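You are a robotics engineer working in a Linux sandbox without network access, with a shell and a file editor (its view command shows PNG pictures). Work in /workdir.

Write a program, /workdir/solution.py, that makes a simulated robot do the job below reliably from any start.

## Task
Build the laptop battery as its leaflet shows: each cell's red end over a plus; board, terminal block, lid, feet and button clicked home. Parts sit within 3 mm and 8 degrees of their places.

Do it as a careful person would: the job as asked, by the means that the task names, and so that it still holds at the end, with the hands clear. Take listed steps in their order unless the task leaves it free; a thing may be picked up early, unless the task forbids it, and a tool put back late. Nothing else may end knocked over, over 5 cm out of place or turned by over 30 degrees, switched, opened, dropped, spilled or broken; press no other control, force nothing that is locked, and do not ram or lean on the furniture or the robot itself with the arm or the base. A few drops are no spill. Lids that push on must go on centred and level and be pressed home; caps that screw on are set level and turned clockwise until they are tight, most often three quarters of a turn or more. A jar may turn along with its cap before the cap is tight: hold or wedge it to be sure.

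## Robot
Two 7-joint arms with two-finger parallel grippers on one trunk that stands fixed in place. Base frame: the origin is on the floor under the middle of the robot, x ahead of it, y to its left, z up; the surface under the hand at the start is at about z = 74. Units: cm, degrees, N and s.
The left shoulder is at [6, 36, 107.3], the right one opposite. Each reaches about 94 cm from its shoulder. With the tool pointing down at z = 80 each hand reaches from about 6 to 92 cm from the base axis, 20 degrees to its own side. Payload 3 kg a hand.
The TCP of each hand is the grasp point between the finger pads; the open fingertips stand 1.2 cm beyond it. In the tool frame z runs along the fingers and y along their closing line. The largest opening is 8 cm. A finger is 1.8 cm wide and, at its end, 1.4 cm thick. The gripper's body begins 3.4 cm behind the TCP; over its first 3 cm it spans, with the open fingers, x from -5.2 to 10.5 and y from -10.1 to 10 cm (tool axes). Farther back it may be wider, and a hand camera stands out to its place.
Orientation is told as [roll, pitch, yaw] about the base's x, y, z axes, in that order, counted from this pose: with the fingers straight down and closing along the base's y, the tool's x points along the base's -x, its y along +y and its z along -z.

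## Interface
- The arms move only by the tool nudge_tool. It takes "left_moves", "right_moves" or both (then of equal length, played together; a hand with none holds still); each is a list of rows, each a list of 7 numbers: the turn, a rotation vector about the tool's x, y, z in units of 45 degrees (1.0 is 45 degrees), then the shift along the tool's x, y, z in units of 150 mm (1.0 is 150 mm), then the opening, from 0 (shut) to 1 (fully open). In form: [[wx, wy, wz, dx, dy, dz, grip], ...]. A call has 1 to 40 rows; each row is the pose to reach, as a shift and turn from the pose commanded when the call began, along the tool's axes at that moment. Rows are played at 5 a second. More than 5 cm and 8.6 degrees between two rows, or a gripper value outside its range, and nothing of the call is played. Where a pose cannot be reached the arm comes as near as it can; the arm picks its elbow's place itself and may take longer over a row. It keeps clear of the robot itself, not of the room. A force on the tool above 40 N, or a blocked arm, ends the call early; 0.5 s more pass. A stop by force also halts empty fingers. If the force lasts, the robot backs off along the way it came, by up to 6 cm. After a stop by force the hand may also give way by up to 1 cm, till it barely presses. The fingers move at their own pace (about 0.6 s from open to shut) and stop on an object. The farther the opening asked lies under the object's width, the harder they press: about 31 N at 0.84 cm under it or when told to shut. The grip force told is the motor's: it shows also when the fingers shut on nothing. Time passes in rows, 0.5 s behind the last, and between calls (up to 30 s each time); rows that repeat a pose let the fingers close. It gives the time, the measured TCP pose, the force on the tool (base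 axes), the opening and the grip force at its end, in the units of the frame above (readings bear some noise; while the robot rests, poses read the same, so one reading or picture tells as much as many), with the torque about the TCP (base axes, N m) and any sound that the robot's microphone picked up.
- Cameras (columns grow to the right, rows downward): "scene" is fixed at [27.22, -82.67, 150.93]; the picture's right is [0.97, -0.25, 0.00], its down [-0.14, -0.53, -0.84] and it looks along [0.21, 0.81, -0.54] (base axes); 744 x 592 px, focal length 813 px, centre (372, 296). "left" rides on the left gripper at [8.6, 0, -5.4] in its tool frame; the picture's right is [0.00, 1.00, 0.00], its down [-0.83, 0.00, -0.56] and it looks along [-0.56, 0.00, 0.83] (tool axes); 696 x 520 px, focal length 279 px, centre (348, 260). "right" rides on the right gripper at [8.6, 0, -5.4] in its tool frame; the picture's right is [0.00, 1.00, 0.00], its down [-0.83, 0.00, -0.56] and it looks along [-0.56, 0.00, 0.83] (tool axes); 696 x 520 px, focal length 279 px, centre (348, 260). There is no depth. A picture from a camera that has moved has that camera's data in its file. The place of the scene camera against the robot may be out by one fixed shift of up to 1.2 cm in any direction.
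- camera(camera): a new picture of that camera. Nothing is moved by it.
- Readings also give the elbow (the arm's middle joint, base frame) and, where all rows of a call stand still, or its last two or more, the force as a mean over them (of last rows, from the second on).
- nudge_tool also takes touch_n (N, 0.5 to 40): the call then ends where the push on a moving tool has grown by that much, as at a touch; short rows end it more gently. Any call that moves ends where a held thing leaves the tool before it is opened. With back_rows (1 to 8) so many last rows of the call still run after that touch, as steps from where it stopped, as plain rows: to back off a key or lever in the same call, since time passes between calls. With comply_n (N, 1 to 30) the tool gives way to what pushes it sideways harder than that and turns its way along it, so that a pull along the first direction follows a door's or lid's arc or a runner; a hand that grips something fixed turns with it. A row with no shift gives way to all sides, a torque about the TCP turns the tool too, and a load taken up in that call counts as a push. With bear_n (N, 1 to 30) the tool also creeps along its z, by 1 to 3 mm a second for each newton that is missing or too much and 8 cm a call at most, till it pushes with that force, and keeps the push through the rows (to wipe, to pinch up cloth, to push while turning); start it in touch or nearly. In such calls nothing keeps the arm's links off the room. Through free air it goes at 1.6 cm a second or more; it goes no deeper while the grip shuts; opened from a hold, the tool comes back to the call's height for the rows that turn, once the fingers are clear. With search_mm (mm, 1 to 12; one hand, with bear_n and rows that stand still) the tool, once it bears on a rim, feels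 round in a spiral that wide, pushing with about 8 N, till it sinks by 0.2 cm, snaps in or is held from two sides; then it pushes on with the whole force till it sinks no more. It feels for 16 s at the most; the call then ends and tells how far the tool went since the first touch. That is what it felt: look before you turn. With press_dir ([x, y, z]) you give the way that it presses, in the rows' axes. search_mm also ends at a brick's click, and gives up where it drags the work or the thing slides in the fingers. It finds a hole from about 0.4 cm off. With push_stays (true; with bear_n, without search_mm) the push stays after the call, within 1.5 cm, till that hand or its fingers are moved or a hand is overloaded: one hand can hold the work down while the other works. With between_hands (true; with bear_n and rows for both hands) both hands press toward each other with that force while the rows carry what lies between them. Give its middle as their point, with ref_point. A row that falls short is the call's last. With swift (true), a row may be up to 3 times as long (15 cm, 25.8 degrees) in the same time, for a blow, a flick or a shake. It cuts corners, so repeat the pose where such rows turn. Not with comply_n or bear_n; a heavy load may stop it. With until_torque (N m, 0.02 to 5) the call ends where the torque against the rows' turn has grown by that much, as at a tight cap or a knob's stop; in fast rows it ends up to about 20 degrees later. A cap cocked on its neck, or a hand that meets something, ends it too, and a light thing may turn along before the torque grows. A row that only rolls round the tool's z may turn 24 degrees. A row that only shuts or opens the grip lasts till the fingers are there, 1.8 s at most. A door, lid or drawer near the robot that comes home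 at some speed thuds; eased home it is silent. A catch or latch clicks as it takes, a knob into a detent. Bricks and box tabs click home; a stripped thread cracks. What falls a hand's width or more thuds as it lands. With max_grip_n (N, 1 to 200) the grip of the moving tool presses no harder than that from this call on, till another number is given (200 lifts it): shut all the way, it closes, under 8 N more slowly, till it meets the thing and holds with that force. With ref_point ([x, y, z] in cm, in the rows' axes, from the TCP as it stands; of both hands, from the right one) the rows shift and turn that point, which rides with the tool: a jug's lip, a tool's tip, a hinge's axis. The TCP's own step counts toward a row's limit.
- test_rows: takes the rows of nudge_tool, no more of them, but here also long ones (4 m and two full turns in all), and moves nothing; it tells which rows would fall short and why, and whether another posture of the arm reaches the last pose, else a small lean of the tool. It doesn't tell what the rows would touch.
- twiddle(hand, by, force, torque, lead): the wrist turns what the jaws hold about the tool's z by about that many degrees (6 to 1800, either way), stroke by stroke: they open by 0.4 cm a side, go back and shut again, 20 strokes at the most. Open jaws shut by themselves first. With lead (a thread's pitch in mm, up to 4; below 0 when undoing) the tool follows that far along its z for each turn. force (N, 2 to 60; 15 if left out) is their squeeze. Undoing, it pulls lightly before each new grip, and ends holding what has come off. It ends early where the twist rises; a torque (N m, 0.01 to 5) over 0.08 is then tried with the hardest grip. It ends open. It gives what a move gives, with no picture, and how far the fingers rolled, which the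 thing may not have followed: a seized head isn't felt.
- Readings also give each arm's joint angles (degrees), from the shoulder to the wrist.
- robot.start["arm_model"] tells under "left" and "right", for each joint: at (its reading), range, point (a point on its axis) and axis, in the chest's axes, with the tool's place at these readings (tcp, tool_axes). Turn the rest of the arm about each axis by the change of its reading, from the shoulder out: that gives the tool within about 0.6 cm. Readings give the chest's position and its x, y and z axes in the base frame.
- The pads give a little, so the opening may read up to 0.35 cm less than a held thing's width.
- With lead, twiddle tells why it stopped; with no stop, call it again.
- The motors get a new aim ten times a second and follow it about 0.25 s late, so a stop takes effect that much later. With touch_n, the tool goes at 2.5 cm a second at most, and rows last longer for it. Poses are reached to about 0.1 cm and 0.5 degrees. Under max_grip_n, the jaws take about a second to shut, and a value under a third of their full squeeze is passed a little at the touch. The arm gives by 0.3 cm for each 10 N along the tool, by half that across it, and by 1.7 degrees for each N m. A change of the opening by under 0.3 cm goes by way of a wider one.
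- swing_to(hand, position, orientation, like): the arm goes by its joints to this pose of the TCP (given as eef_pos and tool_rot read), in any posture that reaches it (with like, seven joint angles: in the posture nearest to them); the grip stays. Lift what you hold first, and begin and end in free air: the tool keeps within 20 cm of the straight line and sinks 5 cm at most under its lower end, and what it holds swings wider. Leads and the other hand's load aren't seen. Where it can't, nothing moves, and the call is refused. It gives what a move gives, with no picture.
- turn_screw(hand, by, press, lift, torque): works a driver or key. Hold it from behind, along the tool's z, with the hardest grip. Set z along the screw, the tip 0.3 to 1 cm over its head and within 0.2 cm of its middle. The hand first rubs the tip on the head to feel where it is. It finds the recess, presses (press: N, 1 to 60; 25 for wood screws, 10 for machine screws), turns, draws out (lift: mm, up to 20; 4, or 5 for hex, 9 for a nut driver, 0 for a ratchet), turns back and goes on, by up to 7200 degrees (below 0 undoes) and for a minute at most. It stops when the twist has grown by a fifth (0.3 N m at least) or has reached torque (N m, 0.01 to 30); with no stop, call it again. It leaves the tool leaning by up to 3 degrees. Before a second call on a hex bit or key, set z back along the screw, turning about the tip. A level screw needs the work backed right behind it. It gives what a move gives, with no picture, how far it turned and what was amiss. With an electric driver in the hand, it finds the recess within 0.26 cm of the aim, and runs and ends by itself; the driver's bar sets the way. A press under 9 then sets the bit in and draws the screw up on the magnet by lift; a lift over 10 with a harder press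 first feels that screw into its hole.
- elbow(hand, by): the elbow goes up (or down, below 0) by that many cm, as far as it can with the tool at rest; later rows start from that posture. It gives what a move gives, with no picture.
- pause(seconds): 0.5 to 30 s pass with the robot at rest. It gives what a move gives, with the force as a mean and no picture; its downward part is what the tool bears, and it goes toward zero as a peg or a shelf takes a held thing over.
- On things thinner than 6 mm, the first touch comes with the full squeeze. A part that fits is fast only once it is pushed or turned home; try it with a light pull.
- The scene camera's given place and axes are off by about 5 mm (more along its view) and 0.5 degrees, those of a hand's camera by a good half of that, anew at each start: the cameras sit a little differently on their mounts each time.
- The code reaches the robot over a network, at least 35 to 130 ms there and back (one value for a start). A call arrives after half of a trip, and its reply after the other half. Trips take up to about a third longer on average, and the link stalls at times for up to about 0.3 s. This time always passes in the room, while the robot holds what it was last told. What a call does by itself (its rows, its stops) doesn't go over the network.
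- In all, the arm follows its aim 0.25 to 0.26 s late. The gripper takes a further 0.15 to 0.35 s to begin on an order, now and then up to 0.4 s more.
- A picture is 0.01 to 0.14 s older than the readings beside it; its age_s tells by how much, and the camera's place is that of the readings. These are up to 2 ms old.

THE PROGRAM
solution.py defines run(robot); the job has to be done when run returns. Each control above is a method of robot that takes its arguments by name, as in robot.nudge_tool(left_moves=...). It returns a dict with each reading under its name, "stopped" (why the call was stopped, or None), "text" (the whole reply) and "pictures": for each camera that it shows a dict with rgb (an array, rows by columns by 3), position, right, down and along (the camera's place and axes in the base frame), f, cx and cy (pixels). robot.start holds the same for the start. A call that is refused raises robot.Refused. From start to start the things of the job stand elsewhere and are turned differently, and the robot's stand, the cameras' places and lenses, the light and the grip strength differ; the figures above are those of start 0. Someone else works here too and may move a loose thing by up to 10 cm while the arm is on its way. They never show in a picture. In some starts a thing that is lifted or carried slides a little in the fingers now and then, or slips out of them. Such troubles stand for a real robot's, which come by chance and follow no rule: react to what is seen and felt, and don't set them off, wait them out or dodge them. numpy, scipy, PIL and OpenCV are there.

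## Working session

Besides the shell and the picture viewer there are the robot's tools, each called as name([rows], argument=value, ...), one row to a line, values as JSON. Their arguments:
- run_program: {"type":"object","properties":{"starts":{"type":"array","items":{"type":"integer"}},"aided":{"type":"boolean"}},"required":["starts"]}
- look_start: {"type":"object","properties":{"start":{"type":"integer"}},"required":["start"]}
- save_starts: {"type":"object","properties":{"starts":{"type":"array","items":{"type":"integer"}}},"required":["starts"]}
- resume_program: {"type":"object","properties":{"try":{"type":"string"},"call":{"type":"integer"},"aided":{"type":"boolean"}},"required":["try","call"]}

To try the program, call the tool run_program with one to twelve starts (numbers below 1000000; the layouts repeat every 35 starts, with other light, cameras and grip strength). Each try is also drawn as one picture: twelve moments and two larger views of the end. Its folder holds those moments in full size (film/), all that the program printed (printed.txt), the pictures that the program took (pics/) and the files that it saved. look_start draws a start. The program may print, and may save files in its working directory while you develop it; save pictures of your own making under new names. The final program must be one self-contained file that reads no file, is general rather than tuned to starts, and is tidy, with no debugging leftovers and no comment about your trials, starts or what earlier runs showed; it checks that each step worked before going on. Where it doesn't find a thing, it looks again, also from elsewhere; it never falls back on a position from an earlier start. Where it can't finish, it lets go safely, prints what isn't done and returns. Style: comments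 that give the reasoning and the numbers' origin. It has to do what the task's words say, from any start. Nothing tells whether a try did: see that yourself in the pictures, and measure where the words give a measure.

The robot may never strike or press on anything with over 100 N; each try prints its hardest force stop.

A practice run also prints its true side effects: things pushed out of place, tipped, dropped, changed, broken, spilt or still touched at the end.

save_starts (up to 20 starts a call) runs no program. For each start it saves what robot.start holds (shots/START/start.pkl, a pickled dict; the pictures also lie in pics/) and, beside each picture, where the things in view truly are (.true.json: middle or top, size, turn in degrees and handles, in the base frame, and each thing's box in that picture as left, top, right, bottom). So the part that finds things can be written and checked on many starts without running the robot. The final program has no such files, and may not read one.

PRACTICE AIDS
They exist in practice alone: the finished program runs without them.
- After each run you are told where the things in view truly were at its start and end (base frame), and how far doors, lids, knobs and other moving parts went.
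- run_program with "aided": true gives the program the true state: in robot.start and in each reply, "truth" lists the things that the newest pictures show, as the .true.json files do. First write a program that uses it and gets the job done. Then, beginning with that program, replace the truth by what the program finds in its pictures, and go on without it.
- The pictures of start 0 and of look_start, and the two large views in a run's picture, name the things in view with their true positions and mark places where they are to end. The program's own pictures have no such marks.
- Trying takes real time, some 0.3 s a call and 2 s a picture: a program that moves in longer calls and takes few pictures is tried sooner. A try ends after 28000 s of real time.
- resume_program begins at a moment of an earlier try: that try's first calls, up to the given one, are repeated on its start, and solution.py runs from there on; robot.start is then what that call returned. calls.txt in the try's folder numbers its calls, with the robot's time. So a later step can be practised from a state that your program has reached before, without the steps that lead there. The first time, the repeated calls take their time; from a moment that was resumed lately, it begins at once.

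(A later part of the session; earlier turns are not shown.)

```bash
cd /workdir && cat dev/src/70_bench.py dev/src/85_hand.py dev/harness.py
```

```text
# ---------------------------------------------------------------------------
# The bench: what stands where
# ---------------------------------------------------------------------------

SURE = 0.42            # true things score this and more, look-alikes less
LIKELY = 0.3           # enough for a thing seen just where it is expected
SUSPECT = 0.2          # enough to go and look from close by


def first_line(places, strength, start):
    """Middle of the first long straight line beyond start, counted from the jig outward."""
    beyond = (places / start > 1) & (strength > 0.25)
    if not beyond.any():
        raise Setback("an edge of the table is not in view")
    close = beyond & (abs(places) < abs(places[beyond]).min() + 2.5)
    return np.average(places[close], weights=strength[close])


def table_edges(chart):
    """The table's left (at the wall), right and near edge; the jig is screwed on square to them."""
    across = np.percentile(chart.grain[abs(chart.ys) < 20, :, 0], 30, axis=0)
    along = np.percentile(-chart.grain[:, abs(chart.xs) < 24, 0], 30, axis=1)
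    return (first_line(chart.xs, across, -17), first_line(chart.xs, across, 17),
            first_line(chart.ys, along, -6))


def find_leaflet(chart, frame, views):
    """The leaflet, by its foot line: white behind it, and table before it and beside its ends."""
    whiteness = blur(np.clip(chart.tones[..., 2], 0, 0.08), 1.5)
    inside = np.c_[np.linspace(-1, 1, 15) * (LEAFLET.half[0] - 1), np.full(15, 0.7)]
    outside = np.r_[inside[1:-1] * [1, -1], inside[[0, -1]] * [1.1, 1]]
    feet = plane_grid(inv(chart.origin) @ frame, (-25, 25), (8, 30), 0.4)[..., :2].reshape(-1, 1, 2)

    def contrast(yaw):
        white, table = (sample(whiteness, (feet + points @ turn(z=yaw)[:2, :2].T) / chart.pitch)
                        for points in (inside, outside))
        return (white - table).mean(1)

    yaw = max(range(-25, 26), key=lambda yaw: contrast(yaw).max())
    foot = chart.origin @ shift(*feet[contrast(yaw).argmax(), 0], 0.5) @ turn(z=yaw)
    guess = foot @ LEAFLET.postures[0] @ shift(y=LEAFLET.half[1])
    leaflet = fit(LEAFLET, guess, views, lying_slack(LEAFLET, guess, 0.6, 0.1, 0.7, 1.0))
    if leaflet.support < SURE:
        raise Setback("the leaflet is not in view")
    return leaflet


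def within(places, solids, margin=0.0):
    """Which places lie, seen from above, inside one of these level boxes."""
    inside = np.zeros(len(places), bool)
    for middle, half in solids:
        level = np.c_[places[:, :2], np.full(len(places), middle[2, 3])]
        inside |= (abs(carry(inv(middle), level)) < half + margin).all(1)
    return inside


class Bench:
    def __init__(self, views, tray):
        self.frame = tray
        self.hosts = {TRAY: tray}  # the tray has some play in its jig; the lid joins it later
        chart = Chart(views, tray, (-55, 45), (-35, 34), 0.25)
        self.left, self.right, self.near = table_edges(chart)
        leaflet = find_leaflet(chart, tray, views).pose
        x, y, z = LEAFLET.half
        foot = shift(*carry(leaflet, (0, -y, 0))) @ turn(z=yaw_of(leaflet))
        self.under_leaflet = box(foot, (-x, x), (0, 30), (-1, 1))
        self.tall = [box(tray, (self.left - 20, self.left), (-90, 90), (-50, 120)),
                     box(leaflet, (-x, x), (-y, y), (-12, z))]
        self.table = box(tray, (self.left, 90), (self.near, 90), (-4, 0))
        self.jig = box(tray, (-15.6, 15.6), (-4.6, 4.6), (0, 0.8))
        self.shell = box(tray, (-13.6, 13.7), (-2.9, 2.9), (0, TRAY_RIM))
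        next_kit = box(tray, (self.right + 6, 90), (self.near, 90), (0, 3))
        self.fixtures = [self.jig, next_kit, *(box(tray, x, y, (0, top)) for x, y, top in TRAY_BUILD)]
        self.trivets = []          # low things that parts may stand on
        self.slots = []            # poses in which the stand holds a board
        self.slot_walls = []
        self.loose, self.built = [], {}
        self.covered = False       # whether the lid may hide what is in the tray

    def seat_pose(self, seat):
        return self.hosts[seat.host] @ shift(*seat.place)

    def seat_under(self, part):
        """(seat, the part's pose in it) if the part already stands in an empty seat of its own."""
        for seat in SEATS:
            if seat.kind is part.kind and seat.host in self.hosts and seat not in self.built:
                for twin in part.kind.twins:
                    miss = difference(self.seat_pose(seat) @ twin, part.pose)
                    if part.kind.axis is not None:
                        miss[3 + part.kind.axis] = 0
                    if norm(miss[:2]) < 0.35 and abs(miss[2]) < seat.entry and norm(miss[3:]) < 10:
                        return seat, self.seat_pose(seat) @ twin
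        return None

    def things(self, but=()):
        """Boxes of all that stands on the table."""
        parts = [*self.loose, *self.built.values()]
        return self.fixtures + self.slot_walls + [part.solid for part in parts if part not in but]

    def top(self):
        """The height of the tallest of them."""
        return max(middle[2, 3] + abs(middle[2, :3]) @ half for middle, half in self.things())

    def has_room(self, part, others=()):
        """Whether a part can be there at all: the jig's orange corners look much like the button."""
        taken = [other.solid for other in (*self.loose, *self.built.values(), *others)]
        return bool(self.seat_under(part)) or gaps([part.kernel], [self.table, *self.fixtures, *taken]).min() > 0

    def screens(self, but=None):
        """What can hide a part that sits in the tray or in the stand."""
        return [self.shell, *self.slot_walls,
                *((part.pose, 0.9 * part.kind.half) for part in self.built.values() if part is not but)]

    def sweep(self, views, around=None, radius=0.0):
        x, y = (self.left, self.right + 8), (self.near - 1, 32)
        if around is not None:
            u, v, _ = carry(inv(self.frame), around)
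            x, y = (u - radius, u + radius), (v - radius, v + radius)
        return Sweep(views, self.frame, x, y)

    def on_table(self, places):
        u, v, _ = carry(inv(self.frame), places).T
        return ((self.left + 0.7 < u) & (u < self.right + 6) & (v > self.near)
                & ~within(places, [self.under_leaflet, self.jig]))

    def find_fixtures(self, sweep):
        """The cell rest with its pegs, and the stand with its five slots."""
        for kind, top in ((REST, 0.65), (STAND, 0.5)):
            found = [fit(kind, guess, nearest_views(sweep.views, place_of(guess)),
                         lying_slack(kind, guess, 0.3, 0, 0, 1))
                     for _, guess in sweep.guesses(kind, UPRIGHT, 0.0, self.on_table, 3)]
            best = max(found, key=lambda part: part.score, default=None)
            if best is None or best.score < LIKELY:
                continue
            (x, y, z), base = kind.half, best.pose @ shift(z=-kind.half[2])
            self.trivets.append(box(base, (-x, x), (-y, y), (0, top)))
            if kind is STAND:
                middles = [base @ shift(along) for along in (-8, -4, 0, 4, 8)]
                self.slots = [middle @ shift(z=top + BOARD.half[2]) for middle in middles]
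                self.slot_walls = [box(middle, (-0.5, 0.5), (-2.8, 2.8), (0, 1.2)) for middle in middles]
        self.fixtures += self.trivets

    def refit(self, kind, guess, views):
        """The part at rest near this pose: level on the table, unless something props it up."""
        screens = self.screens()
        guess = right_way_round(kind, guess, views, screens)
        lean = 2.0 if kind is LID else 6.0
        level = levelled(guess)
        level[2, 3] = self.frame[2, 3] + kind.extent(level)
        flat = fit(kind, level, views, lying_slack(kind, level, 0.3, 0.02, 0.1, lean / 2), screens)
        room = gaps([flat.solid], self.things()).min()
        if room > 0.5:
            return flat
        propped = fit(kind, guess, views, lying_slack(kind, guess, 0.3, 0.3, lean, lean / 2), screens)
        return flat if room > -0.25 and flat.support > propped.support - 0.06 else propped

    def candidates(self, kind, sweep, count, fallen):
        """The best fit at each likely spot, the likeliest first; `fallen` also tries unusual rests."""
        floors = [(0.0, self.on_table), (0.5, lambda places: within(places, self.trivets, 2.0))]
        if fallen:
            floors += [(height, lambda places: within(places, [self.jig], 1.0))
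                       for height in (0.8, 1.4, 2.0, 2.6, 3.2)]
        guesses = [(1.0, slot) for slot in self.slots] if kind is BOARD else []
        for posture in kind.postures if fallen or kind is PLATE else kind.postures[:1]:
            for floor, allowed in floors:
                guesses += sweep.guesses(kind, posture, floor, allowed, 4 + 3 * count)
        guesses = [pose for _, pose in sorted(guesses, key=lambda guess: -guess[0])]
        while guesses:
            spot = place_of(guesses[0])
            here = [norm((place_of(guess) - spot)[:2]) < 1.5 for guess in guesses]
            views = nearest_views(sweep.views, spot)
            if views:
                fits = [self.refit(kind, guess, views) for guess in itertools.compress(guesses, here)]
                yield max(fits, key=lambda part: part.score)
            guesses = [guess for guess, tried in zip(guesses, here) if not tried]

    def missing(self, kind):
        known = [*self.loose, *self.built.values()]
        return sum(seat.kind is kind for seat in SEATS) - sum(part.kind is kind for part in known)

    def suspects(self, kind, sweep, fallen):
        """Fits that may be the parts of this kind that are not accounted for, the best first."""
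        count, sure, doubtful = self.missing(kind), [], []
        for part in itertools.islice(self.candidates(kind, sweep, count, fallen), 8 + 4 * count):
            if part.score > SUSPECT and self.has_room(part, sure):
                (sure if part.score > SURE else doubtful).append(part)
            if len(sure) == count:
                break
        return sorted(sure + doubtful, key=lambda part: -part.score)[:count + 2]

    def closer(self, part, views):
        """The part as close views show it; it may have toppled, or the first fit may have erred."""
        sweep = self.sweep(views, part.place, max(part.kind.half) + 2.5)
        same = self.refit(part.kind, part.pose, views)
        fits = [same, *itertools.islice(self.candidates(part.kind, sweep, 0, True), 2)]
        best = max(fits, key=lambda one: self.has_room(one) * (one.score + 0.04 * (one is same)))
        if best.score < LIKELY or not self.has_room(best):
            return None
        if part.kind.marked_face:
            as_is, flipped = (mark_evidence(part.kind, best.pose @ flip, views, self.screens()) for flip in FLIPS)
            best.pose = best.pose @ FLIPS[int(flipped > as_is + 0.1)]
        return best

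    def still_there(self, part, views, lean=0.3, up=0.03):
        """The part as these views show it, or None if it is not where it was or not the same way round."""
        screens = self.screens(but=part)
        seen = fit(part.kind, part.pose, views, lying_slack(part.kind, part.pose, 0.15, up, lean, 2.0), screens)
        same_way = np.allclose(right_way_round(part.kind, seen.pose, views, screens), seen.pose)
        dbg('THERE', part.kind.name, part in self.built.values(), len(views), lean, difference(part.pose, seen.pose), seen.support, seen.tint, same_way)
        return seen if same_way and seen.score > LIKELY and norm((seen.place - part.place)[:2]) < 0.3 else None

    def forget_moved(self, views):
        """Strike out the parts that these views ought to show and do not."""
        def gone(part):
            above = [view for view in nearest_views(views, part.place, 3)
                     if angle_between(view.eye - part.place, UP) < 35]
            return bool(above) and self.still_there(part, above) is None

        self.loose = [part for part in self.loose if not gone(part)]
        self.built = {seat: part for seat, part in self.built.items()
                      if (self.covered and seat.host is TRAY and seat.kind is not LID) or not gone(part)}


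# ---------------------------------------------------------------------------
# Looking around
# ---------------------------------------------------------------------------

# Where the idle right hand waits, and where the left one looks for the tray from: the first
# view covers the table before the left shoulder, the others what lies around that.
RIGHT_HAND_REST = ((42, -40, 108), (18, -70, 108))
FIRST_LOOKS = ((55, 22, 100), (66, 24, 104), (48, 34, 102), (52, 4, 104), (66, 4, 106))
# Camera along and above the tray, yaw and pitch: turning and tipping the hand separates
# the camera's mounting error from the tray's place.
CALIBRATION_VIEWS = ((-8, 15, -85, 0), (-3, 17, -85, 24), (0, 16, 0, 0), (3, 17, 75, 24), (8, 15, 75, 0))
SEARCH_ORDER = (LID, CELL, BLOCK, BUTTON, BOARD, FOOT, PLATE)  # the plainest to see first


class Scout:
    """Moves the left hand through free air and keeps the picture of the bench up to date."""

    def __init__(self, robot):
        self.robot = robot
        self.arm = Arm(robot, "left")
        self.camera = Camera(inv(self.arm.pose) @ camera_pose(robot.start["pictures"]["left"]))
        self.bench = self.planner = None
        self.held = None           # the part in the hand, with its pose in the tool's frame

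    def look(self):
        picture = self.robot.camera(camera="left")["pictures"]["left"]
        return View(picture, self.arm.pose, self.arm.width, self.camera)

    def go(self, goal, step=4.0, rest=0):
        stopped = self.arm.move(goal, step, rest)
        if stopped or norm(difference(goal, self.arm.pose)[:3]) > 1.5:
            raise Setback(f"the hand did not arrive ({stopped or 'out of reach'})")

    def load(self, tool):
        return [(tool @ self.held.pose, self.held.kind.half)] if self.held else []

    def rise(self, extra=0.0):
        """Straight up to the travelling height. After a push, the first move can fall short of it."""
        hover = self.planner.hover(self.arm.aim, self.load(self.arm.aim), extra)
        for _ in range(3):
            if self.arm.pose[2, 3] > hover[2, 3] - 0.3:
                return
            stopped = self.arm.move(hover, step=1.3, rest=1)
            if stopped:
                raise Setback(f"the hand did not rise ({stopped})")

    def legs(self, goal, landing):
        """The route there; or, if the elbow would swing into the wall, two with a new posture between."""
        arm, planner = self.arm, self.planner
        direct = planner.route(arm.aim, [arm.joints], goal, landing, self.held)
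        if direct:
            return [direct]
        now, then = (arm.coordinates(tool)[6] for tool in (arm.aim, goal))
        for yaw in (now, (now + then) / 2):
            hub = tool_pose(planner.hub, yaw)
            onward = planner.route(hub, [arm.posture(hub, swivel) for swivel in SWIVELS], goal, landing, self.held)
            inward = onward and planner.route(arm.aim, [arm.joints], hub, hub, self.held)
            if inward:
                return [inward, onward]
        return []

    def travel(self, goal, landing=None):
        """Go there around the wall and the leaflet; return whether there was a way."""
        self.rise()
        legs = self.legs(goal, goal if landing is None else landing)
        for index, (joints, way, step) in enumerate(legs):
            if index:
                self.arm.take_posture(joints)
            for tool in way:
                self.go(tool, step, rest=2 if tool is goal else 0)
        return bool(legs)

    def look_from(self, eye, yaw, pitch):
        tool = tool_pose((0, 0, 0), yaw, pitch)
        self.go(shift(*eye - carry(tool, CAMERA_AT)) @ tool, rest=2)
        return self.look()

    def look_at(self, place, offset, yaws=None):
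        self.arm.opening = FULL_OPENING
        now = self.arm.coordinates(self.arm.aim)[6]
        yaws = yaws or [now + change for change in (0, 30, -30, 60, -60, 90, -90, 135, -135, 180)]
        for tool in itertools.islice(self.planner.viewpoints(place, offset, yaws), 12):
            if self.travel(tool):
                break
        return self.look()

    def views_around(self, place, height, spread, sides):
        return [self.look_at(place, carry(turn(z=yaw), (spread, 0, height))) for yaw in sides]

    def find_tray(self):
        for position in FIRST_LOOKS:
            self.go(tool_pose(position, 0, 10), rest=2)
            views = [self.look()]
            tray = spot_tray(views[0])
            if tray is None:
                continue
            try:
                views += [self.look_from(carry(tray, (x, 0, z)), yaw_of(tray) + 90 + yaw, pitch)
                          for x, z, yaw, pitch in CALIBRATION_VIEWS]
                return calibrate(views[1:], tray), views
            except Setback as trouble:
                print(f"Looking for the tray again: {trouble}.")
        raise Setback("the tray was not found")

    def explore(self):
        """Find the tray, then from above it the room around, and only then look for the parts."""
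        idle = Arm(self.robot, "right")
        for position in RIGHT_HAND_REST:
            idle.move(tool_pose(position))
        tray, views = self.find_tray()
        self.camera.table_tone = table_tone(views, tray)
        for height in (29, 33, 24):
            views += [self.look_from(carry(tray, (x, y, height)), yaw_of(tray) + 90 + yaw, pitch)
                      for x, y, yaw, pitch in ((-12, 0, 75, 0), (4, -15, 0, 18))]
            try:
                self.bench = Bench(views, tray)
                break
            except Setback as trouble:
                print(f"Looking at the room again: {trouble}.")
        else:
            raise Setback("the room around the tray could not be made out")
        self.planner = Planner(self.arm, self.bench)
        sweep = self.bench.sweep(views + self.survey())
        self.bench.find_fixtures(sweep)
        self.take_stock(sweep, fallen=False)

    def survey(self, height=24):
        """Views of the whole table, close enough together to see each part from nearly above."""
        bench, views = self.bench, []
        rows = (bench.near + 5, -4, 12)
        for column, x in enumerate(np.linspace(bench.right - 6, bench.left + 14, 4)):
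            for y in rows[::-1] if column % 2 else rows:
                views.append(self.look_at(carry(bench.frame, (x, y, 0)), height * UP, [yaw_of(bench.frame) + 90]))
        return views

    def examine(self, part):
        """Look at a part from close by on its four sides, and enter it in the stock if it is there."""
        height = 16 + max(part.kind.half) / 2
        sides = yaw_of(part.pose @ QUARTER_TURNS[face_up(part.pose)]) + np.arange(0, 360, 90)
        seen = self.bench.closer(part, self.views_around(part.place, height, 8, sides))
        dbg('EXAMINED', part.kind.name, part.place, part.score, *((seen.place, seen.pose[:3, 2], seen.score) if seen else ()))
        if seen:
            self.bench.loose.append(seen)

    def take_stock(self, sweep, fallen):
        bench = self.bench
        for kind in filter(bench.missing, SEARCH_ORDER):
            for part in bench.suspects(kind, sweep, fallen):
                if not (bench.missing(kind) and bench.has_room(part)):
                    continue
                if fallen or part.score < SURE:
                    self.examine(part)
                else:
                    bench.loose.append(part)

    def sweeps(self, near):
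        """Ever more thorough looks: around this place, then over the whole table from two heights."""
        if near is not None:
            spot = np.append(near[:2], self.bench.frame[2, 3])
            yield self.bench.sweep(self.views_around(spot, 21, 6, (0, 120, 240)), spot, 15)
        for height in (24, 19):
            yield self.bench.sweep(self.survey(height))

    def search(self, near=None):
        """Look until every part is accounted for, in whatever posture it has come to rest."""
        for sweep in self.sweeps(near):
            self.bench.forget_moved(sweep.views)
            self.take_stock(sweep, fallen=True)
            if not any(map(self.bench.missing, SEARCH_ORDER)):
                return




# ======================= practice harness (not part of the final program) =======================
import json as _json, time as _time, traceback as _tb, builtins as _bi
np.set_printoptions(suppress=True, linewidth=200)
_LOG = open('log.txt', 'w'); _META = open('views.jsonl', 'w'); _T0=_time.time()
def dbg(*a): _bi.print(*[np.round(x,2) if isinstance(x,(np.ndarray,float)) else x for x in a], file=_LOG, flush=True)
def print(*a): _bi.print(*a); dbg('PRINT',*a)
def _near(r):
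    ro, pi, ya = r['left_tool_rot']; T = shift(*r['left_eef_pos']) @ turn(z=ya) @ turn(y=pi) @ turn(x=ro) @ FINGERS_DOWN
    ts = [(norm(np.array(t['centre']) - place_of(T)), i, t) for i, t in enumerate(r.get('truth') or [])]
    if not ts or min(ts)[0] > 2.5: return ''
    t = min(ts)[2]
    return '| %s %s tilt %s' % (t['name'][-5:], np.round(carry(inv(T), t['centre']), 1), t['tilt'])
class _Spy:
    def __init__(s, robot):
        s._r = robot; s.start = robot.start; s.Refused = robot.Refused; s.last = robot.start; s.n = 0; s.pics = 0; s.truth = robot.start.get('truth')
    def __getattr__(s, name):
        f = getattr(s._r, name)
        def call(**kw):
            r = f(**kw); s.n += 1
            if name == 'camera':
                s.truth = r.get('truth'); p = r['pictures'][kw['camera']]
                _META.write(_json.dumps(dict(n=s.n, cam=kw['camera'], pos=s.last['left_eef_pos'], rot=s.last['left_tool_rot'], w=s.last['left_width'], truth=s.truth)) + '\n'); _META.flush()
                dbg('  . %d pic %d' % (s.n, s.pics)); s.pics += 1
            elif name == 'test_rows': dbg('  . %d test' % s.n, r['text'][:150])
            else:
                s.last = r
                extra = {k: v for k, v in r.items() if not k.startswith(('left_', 'right_', 'chest', 'stop', 'left joints', 'right joints')) and k not in ('text', 'truth', 'pictures', 'time_s')}
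                dbg('  . %d t%.0f' % (s.n, r['time_s']), {k: np.round(v).tolist() if k == 'like' else v for k, v in kw.items() if not k.endswith(('moves','_dir','tion'))} or '', r['left_eef_pos'], r['left_tool_rot'], 'F', r['left_contact_force'], 'w', r['left_width'], 'q', [round(q) for q in r['left_joint angles']], 'e', round(r['left_elbow'][1]), (r['stopped'] or '')[8:100], extra or '', _near(r))
            return r
        return call
_explore = Scout.explore
def _ex(self):
    try: _explore(self)
    finally:
        if self.bench: np.savez('cal.npz', tray=self.bench.frame, mount=self.camera.mount, tone=self.camera.table_tone)
Scout.explore = _ex
_look = Scout.look
def _lk(self):
    v = _look(self)
    if SPY.truth and self.bench:
        for t in SPY.truth:
            c = np.array(t['centre'])
            if norm((c - place_of(v.tool))[:2]) < 2.6: dbg('     truth', t['name'], c, 'uvz', carry(inv(self.bench.frame), c), 'yaw', t['yaw'], 'tilt', t['tilt'], 'tool', carry(inv(v.tool), c), 'held', place_of(self.held.pose) if self.held else '')
    return v
Scout.look = _lk
_run = run
def run(robot):
    global SPY
    SPY = _Spy(robot)
    try: _run(SPY)
    except BaseException:
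        dbg(_tb.format_exc()); raise
    finally: dbg('REAL', round(_time.time()-_T0), 'cpu', round(_time.process_time()))
```

```bash
cd /workdir && cat dev/src/80_planner.py
```

```text
# ---------------------------------------------------------------------------
# Planning grips, ways and viewpoints
# ---------------------------------------------------------------------------

HEADROOM = 1.1         # things are carried low, so that one that slips out does not fall far
PITCHES = (0, 10, -10, 18, -18, 25, -25, -31, 33, 42, 51)  # beyond these the hand meets the table
SHARES = (0, 0.13, -0.13, 0.25, -0.25, 0.36, -0.36, 0.45, -0.45)  # of a thing's length, off its middle
GAPES = ((1.4, 0.0), (0.8, 0.4), (0.4, 1.5))  # opening beyond the thing's width, and its cost
ELBOW_ROOM = 13.8      # the elbow stands out 12.6 from its middle, whose place is foreseen within 0.7
SWIVELS = (-20, -45, -65, -80, 0, 25)
BITE_POINTS = np.array(list(itertools.product(np.linspace(-0.9, 0.9, 13), [0], np.linspace(-TIP, 1, 15))))


@dataclass(eq=False)
class Grip:
    tool: np.ndarray       # the tool's pose in the part's frame
    closing: tuple = None  # the part's direction that ends up along the closing line, if it is pinched
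    middle: tuple = None   # a point of the part that ends up midway between the pads
    width: float = 0.0
    opening: float = 0.0
    spare: float = 0.0     # by how much it may be shallower
    cost: float = 0.0
    exact: bool = False    # whether it is good enough to build the part in

    def pinched(self, pose):
        """The part's pose in the tool's frame once the jaws have centred it and turned it into line."""
        in_line = turn(*swing(pose[:3, :3] @ self.closing, (0, 1, 0))) @ pose
        return shift(y=-carry(in_line, self.middle)[1]) @ in_line

    @cached_property
    def holding(self):
        """The tool's pose in the part's frame after that."""
        return inv(self.pinched(inv(self.tool)))


@dataclass
class Plan:
    part: Part
    grip: Grip
    cost: float
    goal: np.ndarray       # the part's pose when it is let go
    seat: Seat = None      # without one, it is only set down to be gripped anew


def lowest(solids):
    return min(middle[2, 3] - abs(middle[2, :3]) @ half for middle, half in solids)


def underside(tool, load):
    return lowest([*finger_boxes(tool, FULL_OPENING), *body_boxes(tool), *load])


def uprightness(kind, pose):
    return max((pose @ twin)[2, 2] for twin in kind.twins)


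@cache
def biting(pitch, depth):
    """The tool whose pads reach this deep below the origin, with the part below it centred there."""
    pads = carry(turn(y=pitch), BITE_POINTS)
    rise = -pads[:, 2].min() - depth
    return tool_pose((-pads[pads[:, 2] + rise < 0, 0].mean(), 0, rise), 0, pitch)


def pinches(kind, posture):
    """Ways to pinch, from above, a thing of this kind that rests in this posture."""
    disc = kind.axis is not None and abs(posture[2, kind.axis]) > 0.5
    upright = uprightness(kind, posture) > 0.5
    for yaw in range(0, 360, 15 if disc else 90):
        frame = turn(z=yaw)
        length, width, height = (2 * kind.extent(posture, axis) for axis in frame[:3, :3].T)
        closing = np.argmax(abs(frame[:3, 1] @ posture[:3, :3]))
        if width > FULL_OPENING - 1:
            continue
        proper = closing in kind.pinch and upright
        # Pads that end above the middle of a round thing would squeeze it out.
        least = height / 2 + 0.15 if kind.axis not in (None, closing) and not disc else 0.28
        shares = (0,) if disc or closing == kind.axis else SHARES
        # Closing fingers turn a slim thing into line, so they need not start in line with it.
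        skews = (0, 12, -12, 25, -25, 38, -38) if length > 1.9 * width < 4 else (0,)
        skews = (0, 10, -10) if closing == kind.axis else skews
        rolls = (0, 15, -15) if kind is CELL and proper else (0,)
        for pitch, share, skew, roll in itertools.product(PITCHES, shares, skews, rolls):
            depth = min(kind.bite + 0.005 * abs(pitch) + (0 if proper else 0.2), height - 0.04)
            depth = max(depth, min(least, height - 0.04))
            tool = (frame @ turn(x=roll) @ shift(share * length, 0, height / 2) @ turn(z=skew)
                    @ biting(pitch, round(depth, 2)))
            cost = (abs(pitch) / 12 + 6 * abs(share) + abs(skew) / 6 + abs(roll) / 10
                    + (kind.pinch.index(closing) if proper and not disc else 0))
            exact = (proper and not skew and not roll and abs(pitch) <= 25
                     and abs(share) <= (0.25 if length > 4 else 0))
            # A fallen board cannot be stood up on the table, so it goes straight to its slot.
            exact |= kind is BOARD and not upright and closing in kind.pinch
            angle = np.radians(abs(skew))
            opening = (width + 2 * FINGER_HALF * np.sin(angle)) / np.cos(angle)
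            across = (inv(posture) @ frame @ turn(x=roll))[:3, 1]
            yield Grip(inv(posture) @ tool, across, (0, 0, 0), width, opening, max(depth - least, 0), cost, exact)


def socket_grips():
    """Near the leaflet the wide hand has no room across the lid, but it can hold the button's socket."""
    for yaw in (90, -90):
        tool = tool_pose(np.add(SOCKET_AT, (TIP - 0.05) * UP), yaw)  # the fingertips rest on the lid
        yield Grip(tool, tool[:3, 1], SOCKET_AT, SOCKET_LENGTH, SOCKET_LENGTH, 0.0, 5.0, True)


@cache
def grip_table(kind, face):
    grips = [*pinches(kind, inv(QUARTER_TURNS[face])), *(socket_grips() if kind is LID else ())]
    return sorted(grips, key=lambda grip: grip.cost)


@cache
def rightings(kind, face):
    """Grips that stand the thing more upright, with the postures in which it is let go and settles."""
    posture, found = inv(QUARTER_TURNS[face]), []
    for grip, side in itertools.product(grip_table(kind, face), (-1, 1)):
        settled = posture @ turn(*grip.closing * side * 90)
        if uprightness(kind, settled) < uprightness(kind, posture) + 0.5:
            continue
        # Over the table the hand can barely tip by 90 degrees. The thing falls the rest of the way,
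        # safely so from a quarter of the lean at which it would topple back.
        lack = np.degrees(np.arctan2(kind.extent(posture), kind.extent(settled))) / 4
        for angle in (90, 90 - lack):
            held = posture @ turn(*grip.closing * side * angle)
            tool = shift(z=kind.extent(held)) @ held @ grip.holding
            if lowest(body_boxes(tool)) > 0.11 and lowest(finger_boxes(tool, grip.width)) > 0.03:
                found.append((grip, held, settled))
                break
    return found


def needs_righting(part):
    return uprightness(part.kind, levelled(part.pose)) < 0.5 and part.kind is not BOARD


class Planner:
    def __init__(self, arm, bench):
        self.arm, self.bench = arm, bench
        self.shunned = []          # poses of the tool that have led to trouble
        # A place from where any turn of the hand is free: before the tray, at an easy reach.
        self.hub = carry(bench.frame, (0, -6, 17))
        outward = (self.hub - arm.shoulder) * [1, 1, 0]
        self.hub += unit(outward) * (np.clip(norm(outward), 46, 60) - norm(outward))

    def body(self, tool):
        return body_boxes(tool) + [self.arm.wrist_box(tool)]

    def airy(self, tool, opening, load=(), margin=0.3):
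        """Whether the hand gets there and keeps off the wall and the leaflet."""
        solids = [*self.body(tool), *finger_boxes(tool, opening), *load]
        return self.arm.reaches(tool) and gaps(solids, self.bench.tall).min() > margin

    def body_fits(self, tool, opening, things):
        if any(norm(difference(tool, other) / (3, 3, 3, 12, 12, 12)) < 1 for other in self.shunned):
            return False
        return self.airy(tool, opening) and gaps(self.body(tool), [self.bench.table, *things]).min() > 0.1

    def fingers_fit(self, tool, opening, things):
        fingers = finger_boxes(tool, opening)
        return (lowest(fingers) > self.bench.frame[2, 3] - 0.03
                and gaps(fingers + finger_boxes(tool, opening + 0.3), things).min() > 0.02)

    def hover(self, tool, load=(), extra=0.0):
        """The pose right above this one from which the hand and its load can travel."""
        return shift(z=max(0.0, self.bench.top() + HEADROOM + extra - underside(tool, load))) @ tool

    def effort(self, start, goal):
        """A small cost for turning the wrist, and more near its stops, where the elbow swings out."""
        turning = self.arm.coordinates(start)[6] - self.arm.coordinates(goal)[6]
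        return abs(turning) / 360 + ramp(abs(self.arm.twist(goal)), 115, 150)

    def with_room(self, part, grip, things):
        """The grip as deep and as wide open as there is room for, or None."""
        # A part that is propped up a little can also be gripped as if it lay level.
        level = levelled(part.pose)
        for frame in (part.pose, level)[:1 + (3 < norm(difference(level, part.pose)[3:]) < 25)]:
            tool = frame @ grip.tool
            if not (self.body_fits(tool, grip.opening + 0.4, [part.solid, *things])
                    and self.airy(shift(z=4) @ tool, grip.opening)):
                continue
            for lift, (extra, cost) in itertools.product(np.linspace(0, grip.spare, 2 + int(grip.spare / 0.2)), GAPES):
                lifted, opening = shift(z=lift) @ tool, min(grip.opening + extra, FULL_OPENING)
                if self.fingers_fit(lifted, opening, things + self.bench.tall):
                    return replace(grip, tool=inv(part.pose) @ lifted, opening=opening,
                                   cost=grip.cost + cost + 8 * lift)
        return None

    def drop_at(self, seat, tool):
        """How far above its seat the part stays when the fingers come down on the rim."""
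        rim = {TRAY: TRAY_RIM, LID: LID_TOP}[seat.host] - (1.0 if seat.kind is LID else 0.0)
        tips = lowest(finger_boxes(tool, 2 * seat.kind.extent(self.bench.seat_pose(seat), tool[:3, 1])))
        return max(0.0, self.bench.hosts[seat.host][2, 3] + rim + 0.06 - tips)

    def seat_fits(self, seat, tool, width, things):
        """Whether the hand, holding the part like this, gets it far enough into its seat."""
        drop = self.drop_at(seat, tool)
        tool = shift(z=drop) @ tool
        neighbours = [other.solid for other in self.bench.built.values() if other.kind is not LID]
        return (drop < seat.fall and self.body_fits(tool, width + 0.5, things)
                and gaps(finger_boxes(tool, width), [self.bench.table, *neighbours]).min() > -0.15)

    def to_seat(self, part, seat, things):
        """The best plan that takes the part straight to its seat, or None."""
        best = None
        goals = [self.bench.seat_pose(seat) @ twin for twin in part.kind.twins]
        for grip in grip_table(part.kind, face_up(part.pose)):
            if best and grip.cost >= best.cost:
                break
            from_above = [goal for goal in goals if grip.exact and (goal @ grip.tool)[2, 2] < -0.7]
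            grip = from_above and self.with_room(part, grip, things)
            for goal in from_above if grip else ():
                start, tool = part.pose @ grip.tool, goal @ grip.tool
                cost = grip.cost + self.effort(self.arm.aim, start) + self.effort(start, tool)
                if not (best and cost >= best.cost) and self.seat_fits(seat, tool, grip.width, things):
                    best = Plan(part, grip, cost, goal, seat)
        return best

    def free_spots(self, part, things):
        """Places on the bare table, roomy and in easy reach, the best first."""
        bench = self.bench
        spots = plane_grid(bench.frame, (bench.left + 20, bench.right), (bench.near + 7, 20), 1.5).reshape(-1, 3)
        room = gaps([(shift(*spot + 0.3 * UP), np.zeros(3)) for spot in spots],
                    [bench.under_leaflet, *things]).min(1) - min(max(part.kind.half), 3.5)
        reach = norm((spots - self.arm.shoulder)[:, :2], axis=1)
        worth = np.minimum(room, 4) - norm(spots - part.place, axis=1) / 30 - ramp(abs(reach - 54), 12, 26) * 4
        chosen = []
        for index in np.argsort(-worth):
            if room[index] > 0 and len(chosen) < 10 and all(norm(spots[index] - spot) > 4 for spot in chosen):
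                chosen.append(spots[index])
        return chosen

    def rest_fits(self, part, tool, width, things):
        """Whether the hand can let the part go here."""
        return (gaps([part.solid], things).min() > 0.5 and self.body_fits(tool, width + 1, things)
                and self.fingers_fit(tool, width + 0.4, things))

    def promising(self, part, seat, things):
        """Whether the job can go on once the part rests like this."""
        if part.kind is not seat.kind:
            return True
        if needs_righting(part):
            return any(self.with_room(part, grip, things) for grip, *_ in rightings(part.kind, face_up(part.pose)))
        return self.to_seat(part, seat, things) is not None

    def to_table(self, part, seat, things):
        """A plan that sets the part down where it can be gripped better, more upright if need be."""
        kind, face = part.kind, face_up(part.pose)
        posture, spots, hopeless = inv(QUARTER_TURNS[face]), self.free_spots(part, things), set()
        yaws = yaw_of(part.pose @ inv(posture)) + np.array(sorted(range(-150, 181, 30), key=abs))
        as_it_lies = [(grip, posture, posture) for grip in grip_table(kind, face)]
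        for ways in (rightings(kind, face) if needs_righting(part) else [], as_it_lies):
            ways = ((self.with_room(part, grip, things), postures) for grip, *postures in ways)
            for grip, postures in itertools.islice((way for way in ways if way[0]), 8):
                options = [[shift(*spot + kind.extent(posture) * UP) @ turn(z=yaw) @ posture for posture in postures]
                           for spot, yaw in itertools.product(spots, yaws)]
                for goal, settled in sorted(options, key=lambda option: self.arm.strained(option[0] @ grip.holding)):
                    if (settled.tobytes() not in hopeless
                            and self.rest_fits(Part(kind, goal), goal @ grip.holding, grip.width, things)):
                        if self.promising(Part(kind, settled), seat, things):
                            return Plan(part, grip, grip.cost, goal)
                        hopeless.add(settled.tobytes())
        return None

    def drawn_out(self, part, _seat, things):
        """A plan that draws the part over the table, under the shut fingertips, to where it can be gripped."""
        kind, face = part.kind, face_up(part.pose)
        if kind.axis is not None and abs(part.pose[2, kind.axis]) < 0.7:
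            return None  # it would roll away
        top = shift(*part.place + kind.extent(levelled(part.pose)) * UP)
        tools = [top @ turn(z=yaw) @ biting(pitch, 0.01)
                 for pitch in (0, 25, -25, 42) for yaw in sorted(range(-180, 180, 30), key=abs)]
        for distance, yaw in itertools.product((3, 6, 10, 14, 1.5), range(0, 360, 15)):
            way = [shift(*carry(turn(z=yaw), (along, 0, 0))) for along in np.linspace(0, distance, 8)]
            moved = Part(kind, way[-1] @ part.pose)
            room = gaps([(step @ part.pose, kind.half) for step in way], things + self.bench.tall).min(1)
            if (room.min() < min(room[0], 0) - 0.15 or not self.bench.on_table(corners(moved.solid)).all()
                    or not any(self.with_room(moved, grip, things) for grip in grip_table(kind, face)[:200])):
                continue
            for tool in tools:
                if all(self.body_fits(step @ tool, 0, things) and self.fingers_fit(shift(z=0.1) @ step @ tool, 0, things)
                       for step in (shift(z=4), *way)):
                    return Plan(part, Grip(inv(part.pose) @ tool), distance, moved.pose)
        return None

    def ways(self, start, goal, held):
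        """(poses to pass, step) for ways on which the hand and its load are free, roomy ones first."""
        def detour(tool, share, lean, rise):
            c = self.arm.coordinates(tool)
            place = c[:3] + share * (self.hub - c[:3]) + rise * UP
            return shift(*place) @ turn(*lean * c[3:6]) @ turn(z=c[6]) @ FINGERS_DOWN

        def passable(tool, margin):
            # The ends may be tight, so the margin grows with the distance from them.
            away = min(norm(difference(end, tool) * [1, 1, 1, 0.1, 0.1, 0.1]) for end in (start, goal))
            load = [(tool @ held.pose, held.kind.half)] if held else []
            return away < 0.5 or (self.airy(tool, self.arm.opening, load, margin * min(away / 10, 1))
                                  and underside(tool, load) > top + HEADROOM / 3)

        top = self.bench.top()
        detours = [(), [(0.3, 1, 0)], [(0, 1, 6)], [(0.6, 0.5, 0)], [(1, 0, 0)],
                   [(0.3, 1, 0), (1, 0, 0)], [(0, 1, 9), (1, 0, 0)]]
        # At speed the arm cuts corners and needs more room.
        for margin, step in ((1.8, 2.5 if held else 4.0), (0.3, 1.5)):
            for out, back in sorted(itertools.product(range(len(detours)), repeat=2), key=sum):
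                way = [start, *(detour(start, *stop) for stop in detours[out]),
                       *(detour(goal, *stop) for stop in detours[back][::-1]), goal]
                if all(passable(tool, margin) for tool in self.arm.path(way)):
                    yield way, step

    def followable(self, joints, way):
        """Whether the arm follows this way with its joints in range and its links off the wall."""
        def room(joints):
            _, hinges, _ = self.arm.chain(joints)
            elbow, wrist = carry(inv(self.bench.frame), hinges[3:5])[:, 0] - self.bench.left
            low, high = self.arm.ranges.T
            # Past a swivel of 100 degrees the shoulder is about to flip over.
            angle = min(*(joints - low), *(high - joints), 100 - abs(joints[2]))
            return min(elbow - ELBOW_ROOM, wrist - 7.5, (angle - 4) / 20)

        least = min(room(joints) - 0.3, 0.0)
        for tool in self.arm.path(way):
            joints = self.arm.towards(joints, tool)
            if room(joints) < least:
                return False
        return True

    def route(self, start, postures, goal, landing, held):
        """(posture to start in, poses to pass, step) to a goal from which the hand can go on to land."""
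        for way, step in itertools.islice(self.ways(start, goal, held), 6):
            for joints in postures:
                if self.followable(joints, [*way, landing]):
                    return joints, way[1:], step
        return None

    def viewpoints(self, place, offset, yaws):
        """Free poses from which the camera sees this place, as nearly from this offset as can be."""
        inward = unit((self.hub - place - offset) * [1, 1, 0])
        for aside, yaw, pitch in itertools.product(range(0, 30, 3), yaws, (12, 0, 25)):
            tool = tool_pose((0, 0, 0), yaw, pitch)
            tool = shift(*place + offset + aside * inward - carry(tool, CAMERA_AT)) @ tool
            ahead = carry(inv(tool), place) - CAMERA_AT
            in_view = -0.05 < -ahead[0] / ahead[2] < 1.0 and abs(ahead[1]) < 0.8 * ahead[2]
            if in_view and self.airy(tool, FULL_OPENING, margin=2.0):
                yield tool
```

```bash
cd /workdir && cat dev/src/90_job.py; cat lg mk
```

```text
# ---------------------------------------------------------------------------
# Building
# ---------------------------------------------------------------------------

TOUCH = 4.0            # N; well above the force reading's noise of about 0.5 N
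PRESS = 26.0           # N; more than the catches need
HARD_PRESS = 35.0      # N; just under the robot's own stop at 40 N
HOME = 0.25            # the task allows a part 0.3 cm
STEPS_PER_SEAT = 14    # finding and standing up a fallen part takes up to five


class Builder(Scout):
    def __init__(self, robot):
        super().__init__(robot)
        self.held_width = 0.0
        self.origin = None         # where the part in the hand was picked up
        self.target = None         # the pose of the tool that the step is heading for
        self.mishap = None         # where something went wrong that has not been looked into yet
        self.pressed = set()       # seats pressed in vain since the last pick

    @property
    def holding(self):
        return self.held is not None and abs(self.arm.width - self.held_width) < 0.3

    def check_hold(self):
        if self.held and not self.holding:
            raise Setback(f"the {self.held.kind.name} is not in the fingers")

    def head_for(self, tool):
        self.target = tool
        if not self.travel(self.planner.hover(tool, self.load(tool)), tool):
            raise Setback("there is no free way")
        self.check_hold()

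    def approach(self, goal):
        if self.arm.move(goal, step=0.5, rest=1, touch_n=2 * TOUCH):
            self.check_hold()
            raise Setback("something is in the way")

    def lower(self, goal, beyond, force=TOUCH):
        """Go down to beyond the goal, or till the push is this hard; return the height left."""
        self.arm.move(shift(z=-beyond) @ goal, step=0.15, touch_n=force)
        self.check_hold()
        return self.arm.pose[2, 3] - goal[2, 3]

    def release(self, spare):
        self.arm.set_opening(self.arm.width + spare)
        self.held = self.target = None
        self.rise()

    def pick(self, part, grip):
        arm = self.arm
        tool = part.pose @ grip.tool
        above = shift(z=0.6 + part.kind.bite) @ tool
        self.approach(above)
        arm.settle(above, 0.08)
        if self.lower(tool, 0.0) > 0.3:
            raise Setback(f"the fingers met something beside the {part.kind.name}")
        arm.set_opening(0.0)
        self.bench.loose.remove(part)
        self.held, self.held_width = Part(part.kind, grip.pinched(inv(arm.pose) @ part.pose)), grip.width
        self.check_hold()
        self.held_width, self.origin = arm.width, part.pose
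        self.pressed.clear()
        arm.sounds.clear()
        self.rise()

    def measure_held(self, view):
        """See how the part lies in the fingers now. Only a clearly better fit shows a big slide."""
        held = self.held
        pose = view.tool @ held.pose
        seen = fit(held.kind, pose, [view], held_slack(held.pose, 0.12, 1.5))
        slid = fit(held.kind, pose, [view], held_slack(held.pose, 0.36, 7.5), reaches=(24, 12, 8, 5))
        dbg('HELD', held.kind.name, place_of(inv(view.tool) @ seen.pose), difference(inv(held.pose), inv(seen.pose) @ view.tool), seen.support, 'wide', difference(inv(held.pose), inv(slid.pose) @ view.tool), slid.support)
        if slid.support > seen.support + 0.2:
            seen = slid
        if seen.support > LIKELY:
            held.pose = inv(view.tool) @ seen.pose

    def measure_host(self, view, host):
        """See where the tray or the lid has got to within the jig's play."""
        bench = self.bench
        pose = bench.hosts[host]
        screens = [*self.load(view.tool), *(part.solid for part in bench.built.values() if host is TRAY)]
        seen = fit(host, pose, [view], lying_slack(host, pose, 0.06, 0.01, 0, 0.2), screens, (8, 5))
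        if seen.support > LIKELY:
            bench.hosts[host] = seen.pose

    def insert(self, seat, twin):
        """Bring the held part down into its seat; return whether it went in."""
        arm, view = self.arm, self.look()
        self.measure_held(view)
        self.measure_host(view, seat.host)
        tool = self.bench.seat_pose(seat) @ twin @ inv(self.held.pose)
        tool = shift(z=self.planner.drop_at(seat, tool)) @ tool
        if not self.planner.airy(tool, arm.width, margin=0.0):
            raise Setback(f"the {seat.kind.name} has turned too far in the fingers")
        above = shift(z=seat.entry + 0.25) @ tool
        self.approach(above)
        arm.settle(above)
        left = self.lower(tool, 0.15)
        dbg('LOWERED', seat.kind.name, left, arm.sounds)
        if left > HOME and not arm.clicked:  # it stands on a rim, so feel for the way in
            arm.play([arm.aim] * 8, bear_n=8, search_mm=3, press_dir=arm.downward)
            self.check_hold()
            left = arm.pose[2, 3] - tool[2, 3]
            dbg('SEARCHED', left, arm.sounds)
        if left > HOME + 0.1 and not arm.clicked:
            return False
        if seat.click and not arm.clicked:
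            self.lower(arm.aim, 1.8, PRESS)
            dbg('PRESSED', arm.pose[2, 3] - tool[2, 3], arm.sounds)
        return True

    def press(self, seat, force):
        """Push on the part's top with the shut fingertips; return how far too high it stands."""
        pose = self.bench.seat_pose(seat)
        top = carry(pose, (0, 0, seat.kind.half[2] + TIP))
        tools = [tool_pose(top, yaw_of(pose) + yaw) for yaw in (0, 180, 90, -90)]
        tools[:2] = sorted(tools[:2], key=lambda tool: self.planner.effort(self.arm.aim, tool))
        tool = next((tool for tool in tools if self.planner.airy(tool, 0)), None)
        if tool is None:
            raise Setback(f"the hand has no room over the {seat.kind.name}")
        self.arm.opening = 0.0
        self.head_for(tool)
        left = self.lower(tool, 0.4 + force / 25, force)  # the arm gives 0.3 cm for each 10 N
        dbg('FINGERTIP', seat.kind.name, left, self.arm.sounds)
        self.target = None
        self.rise()
        return left

    def press_home(self, seat, pose):
        """Press the part down, and count it as built if the fingertips find it at its right height."""
        left = self.press(seat, PRESS if seat.click else TOUCH)
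        if seat.click and not self.arm.clicked:
            left = self.press(seat, HARD_PRESS)
        if abs(left) > HOME:
            self.pressed.add(seat)
            raise Setback(f"the {seat.kind.name} is not home")
        if seat.click and not self.arm.clicked:
            print(f"The {seat.kind.name} is down at its place, but no click was heard.")
        self.bench.built[seat] = Part(seat.kind, pose)
        if seat.kind is LID:
            self.bench.hosts[LID] = pose

    def build_in(self, seat, goal):
        twin = inv(self.bench.seat_pose(seat)) @ goal
        # The lid can rest on the tray, where it is easier to grip well than where it came from.
        for _ in range(3):
            if self.insert(seat, twin) or seat.kind is LID:
                break
            self.rise()
        else:
            raise Setback(f"the {seat.kind.name} does not go in")
        self.release(0.45)
        part = Part(seat.kind, self.bench.seat_pose(seat) @ twin)
        if not self.bench.still_there(part, [self.look()], lean=1.0, up=0.1):
            raise Setback(f"the {seat.kind.name} is not seen in its place")
        self.press_home(seat, part.pose)

    def set_down(self, goal):
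        self.lower(goal @ inv(self.held.pose), 0.3, TOUCH / 2)
        part = Part(self.held.kind, levelled(self.arm.pose @ self.held.pose))
        self.release(0.8)
        self.rise(2.0)
        self.examine(part)

    def draw_out(self, plan):
        arm = self.arm
        if abs(self.lower(plan.part.pose @ plan.grip.tool, 0.5)) > 0.4:
            raise Setback(f"the fingertips did not come down on the {plan.part.kind.name}")
        self.bench.loose.remove(plan.part)
        arm.move(plan.goal @ inv(plan.part.pose) @ arm.aim, step=0.5, bear_n=TOUCH, press_dir=arm.downward)
        self.target = None
        self.rise(2.0)
        self.examine(Part(plan.part.kind, plan.goal))

    def plan(self, seat):
        """The easiest move towards filling this seat; what lies on the jig has to go first."""
        bench, planner = self.bench, self.planner
        in_the_way = [part for part in bench.loose if within(part.place[None], [bench.jig])[0]]
        mine = [part for part in bench.loose if part.kind is seat.kind]
        ways = (planner.to_seat, planner.to_table, planner.drawn_out)
        for parts, way in itertools.product((in_the_way, mine), ways):
            plans = [way(part, seat, bench.things(but=[part])) for part in parts
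                     if part in mine or way != planner.to_seat]
            if any(plans):
                return min(filter(None, plans), key=lambda plan: plan.cost)
        if planner.shunned:
            planner.shunned.clear()
            return self.plan(seat)
        raise Setback(f"there is no way to grip a {seat.kind.name}")

    def step(self, seat):
        """One move of a part: into this seat, or to where that becomes possible."""
        arm, bench = self.arm, self.bench
        mine = [part for part in bench.loose if part.kind is seat.kind]
        if not mine:
            return self.search(place_of(arm.pose))
        for part in mine:
            found = bench.seat_under(part)
            if found and found[0] not in self.pressed:
                bench.loose.remove(part)
                return self.press_home(*found)
        plan = self.plan(seat)
        dbg('PLAN', plan.part.kind.name, bool(plan.seat), plan.cost, arm.coordinates(plan.part.pose @ plan.grip.tool), plan.grip.width)
        arm.opening = plan.grip.opening
        self.head_for(plan.part.pose @ plan.grip.tool)
        seen = bench.still_there(plan.part, [self.look()])
        if seen is None:
            bench.loose.remove(plan.part)
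            raise Setback(f"the {plan.part.kind.name} is no longer where it was")
        plan.part.pose = seen.pose
        if plan.grip.closing is None:
            return self.draw_out(plan)
        self.pick(plan.part, plan.grip)
        self.head_for(plan.goal @ inv(self.held.pose))
        return self.build_in(seat, plan.goal) if plan.seat else self.set_down(plan.goal)

    def inspect(self):
        """Look along the battery; return whether all that was built in and can be seen still is."""
        bench, count = self.bench, len(self.bench.built)
        self.rise(2.0)
        bench.forget_moved([self.look_at(carry(bench.frame, (x, 0, 2)), 17 * UP) for x in (-9, 0, 9)])
        return len(bench.built) == count

    def let_go(self):
        """Put back what is in the hand; if that fails too, lower it till it touches and open there."""
        origin, self.origin = self.origin, None
        if self.holding and origin is not None:
            self.head_for(origin @ inv(self.held.pose))
            self.set_down(origin)
        elif self.held and self.arm.width > 0.15:
            self.arm.move(shift(z=-8) @ self.arm.aim, step=0.4, touch_n=TOUCH)
            self.release(1.0)
        self.held = None
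        self.rise(3.0)

    def recover(self):
        if self.target is not None and (self.holding or not self.held):
            self.planner.shunned.append(self.target)
        self.target = None
        self.let_go()
        self.search(self.mishap)
        self.mishap = None

    def build(self):
        """Fill the seats in the leaflet's order, with a last look before the lid goes on and at the end."""
        bench, steps = self.bench, []
        while True:
            seat = next((seat for seat in SEATS if seat not in bench.built), None)
            steps.append(seat)
            if steps.count(seat) > STEPS_PER_SEAT:
                return
            try:
                if self.mishap is not None:
                    self.recover()
                elif seat and (bench.covered or seat.kind is not LID):
                    self.step(seat)
                elif self.inspect():
                    bench.covered = True
                    if seat is None:
                        return
            except (Setback, self.robot.Refused) as trouble:
                print(f"Looking again, as {trouble}.")
                if self.mishap is None:
                    self.mishap = place_of(self.arm.pose)

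    def withdraw(self):
        self.origin = None
        self.let_go()
        self.arm.opening = FULL_OPENING
        self.travel(tool_pose(self.planner.hub + 6 * UP))


def run(robot):
    builder = Builder(robot)
    try:
        builder.explore()
        dbg('STOCK', ' '.join('%s %.2f' % (p.kind.name[-5:], p.score) for p in builder.bench.loose))
        builder.build()
        builder.withdraw()
    except (Setback, robot.Refused) as trouble:
        print(f"Stopping, as {trouble}.")
    built = builder.bench.built if builder.bench else {}
    undone = [seat.kind.name for seat in SEATS if seat not in built]
    print(f"Not built in: {', '.join(undone)}." if undone else "The battery is built.")
#!/bin/sh
# lg RUN START FROM TO : log lines between two call numbers
awk -v a=$3 -v b=$4 '/^  \. /{n=$2+0} n>=a && n<=b' runs/$1_start$2/log.txt | grep -v '^     truth' | grep -v ' pic [0-9]*$' | sed -E 's/ q \[[^]]*\] e -?[0-9]+//; s/in row [0-9]+ \(left hand\): //; s/the force on the tool changed by as much as was asked/TOUCH/; s/; the com[a-z ]*//; s/\{.touch_n.: ([0-9.]*)\}/T\1/; s/, / /g' | cut -c1-${5:-150}
#!/bin/sh
cd /workdir; cat dev/src/*.py $1 dev/harness.py > solution.py; python -m pyflakes solution.py 2>/dev/null; python -c "import ast;ast.parse(open('solution.py').read())"
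```

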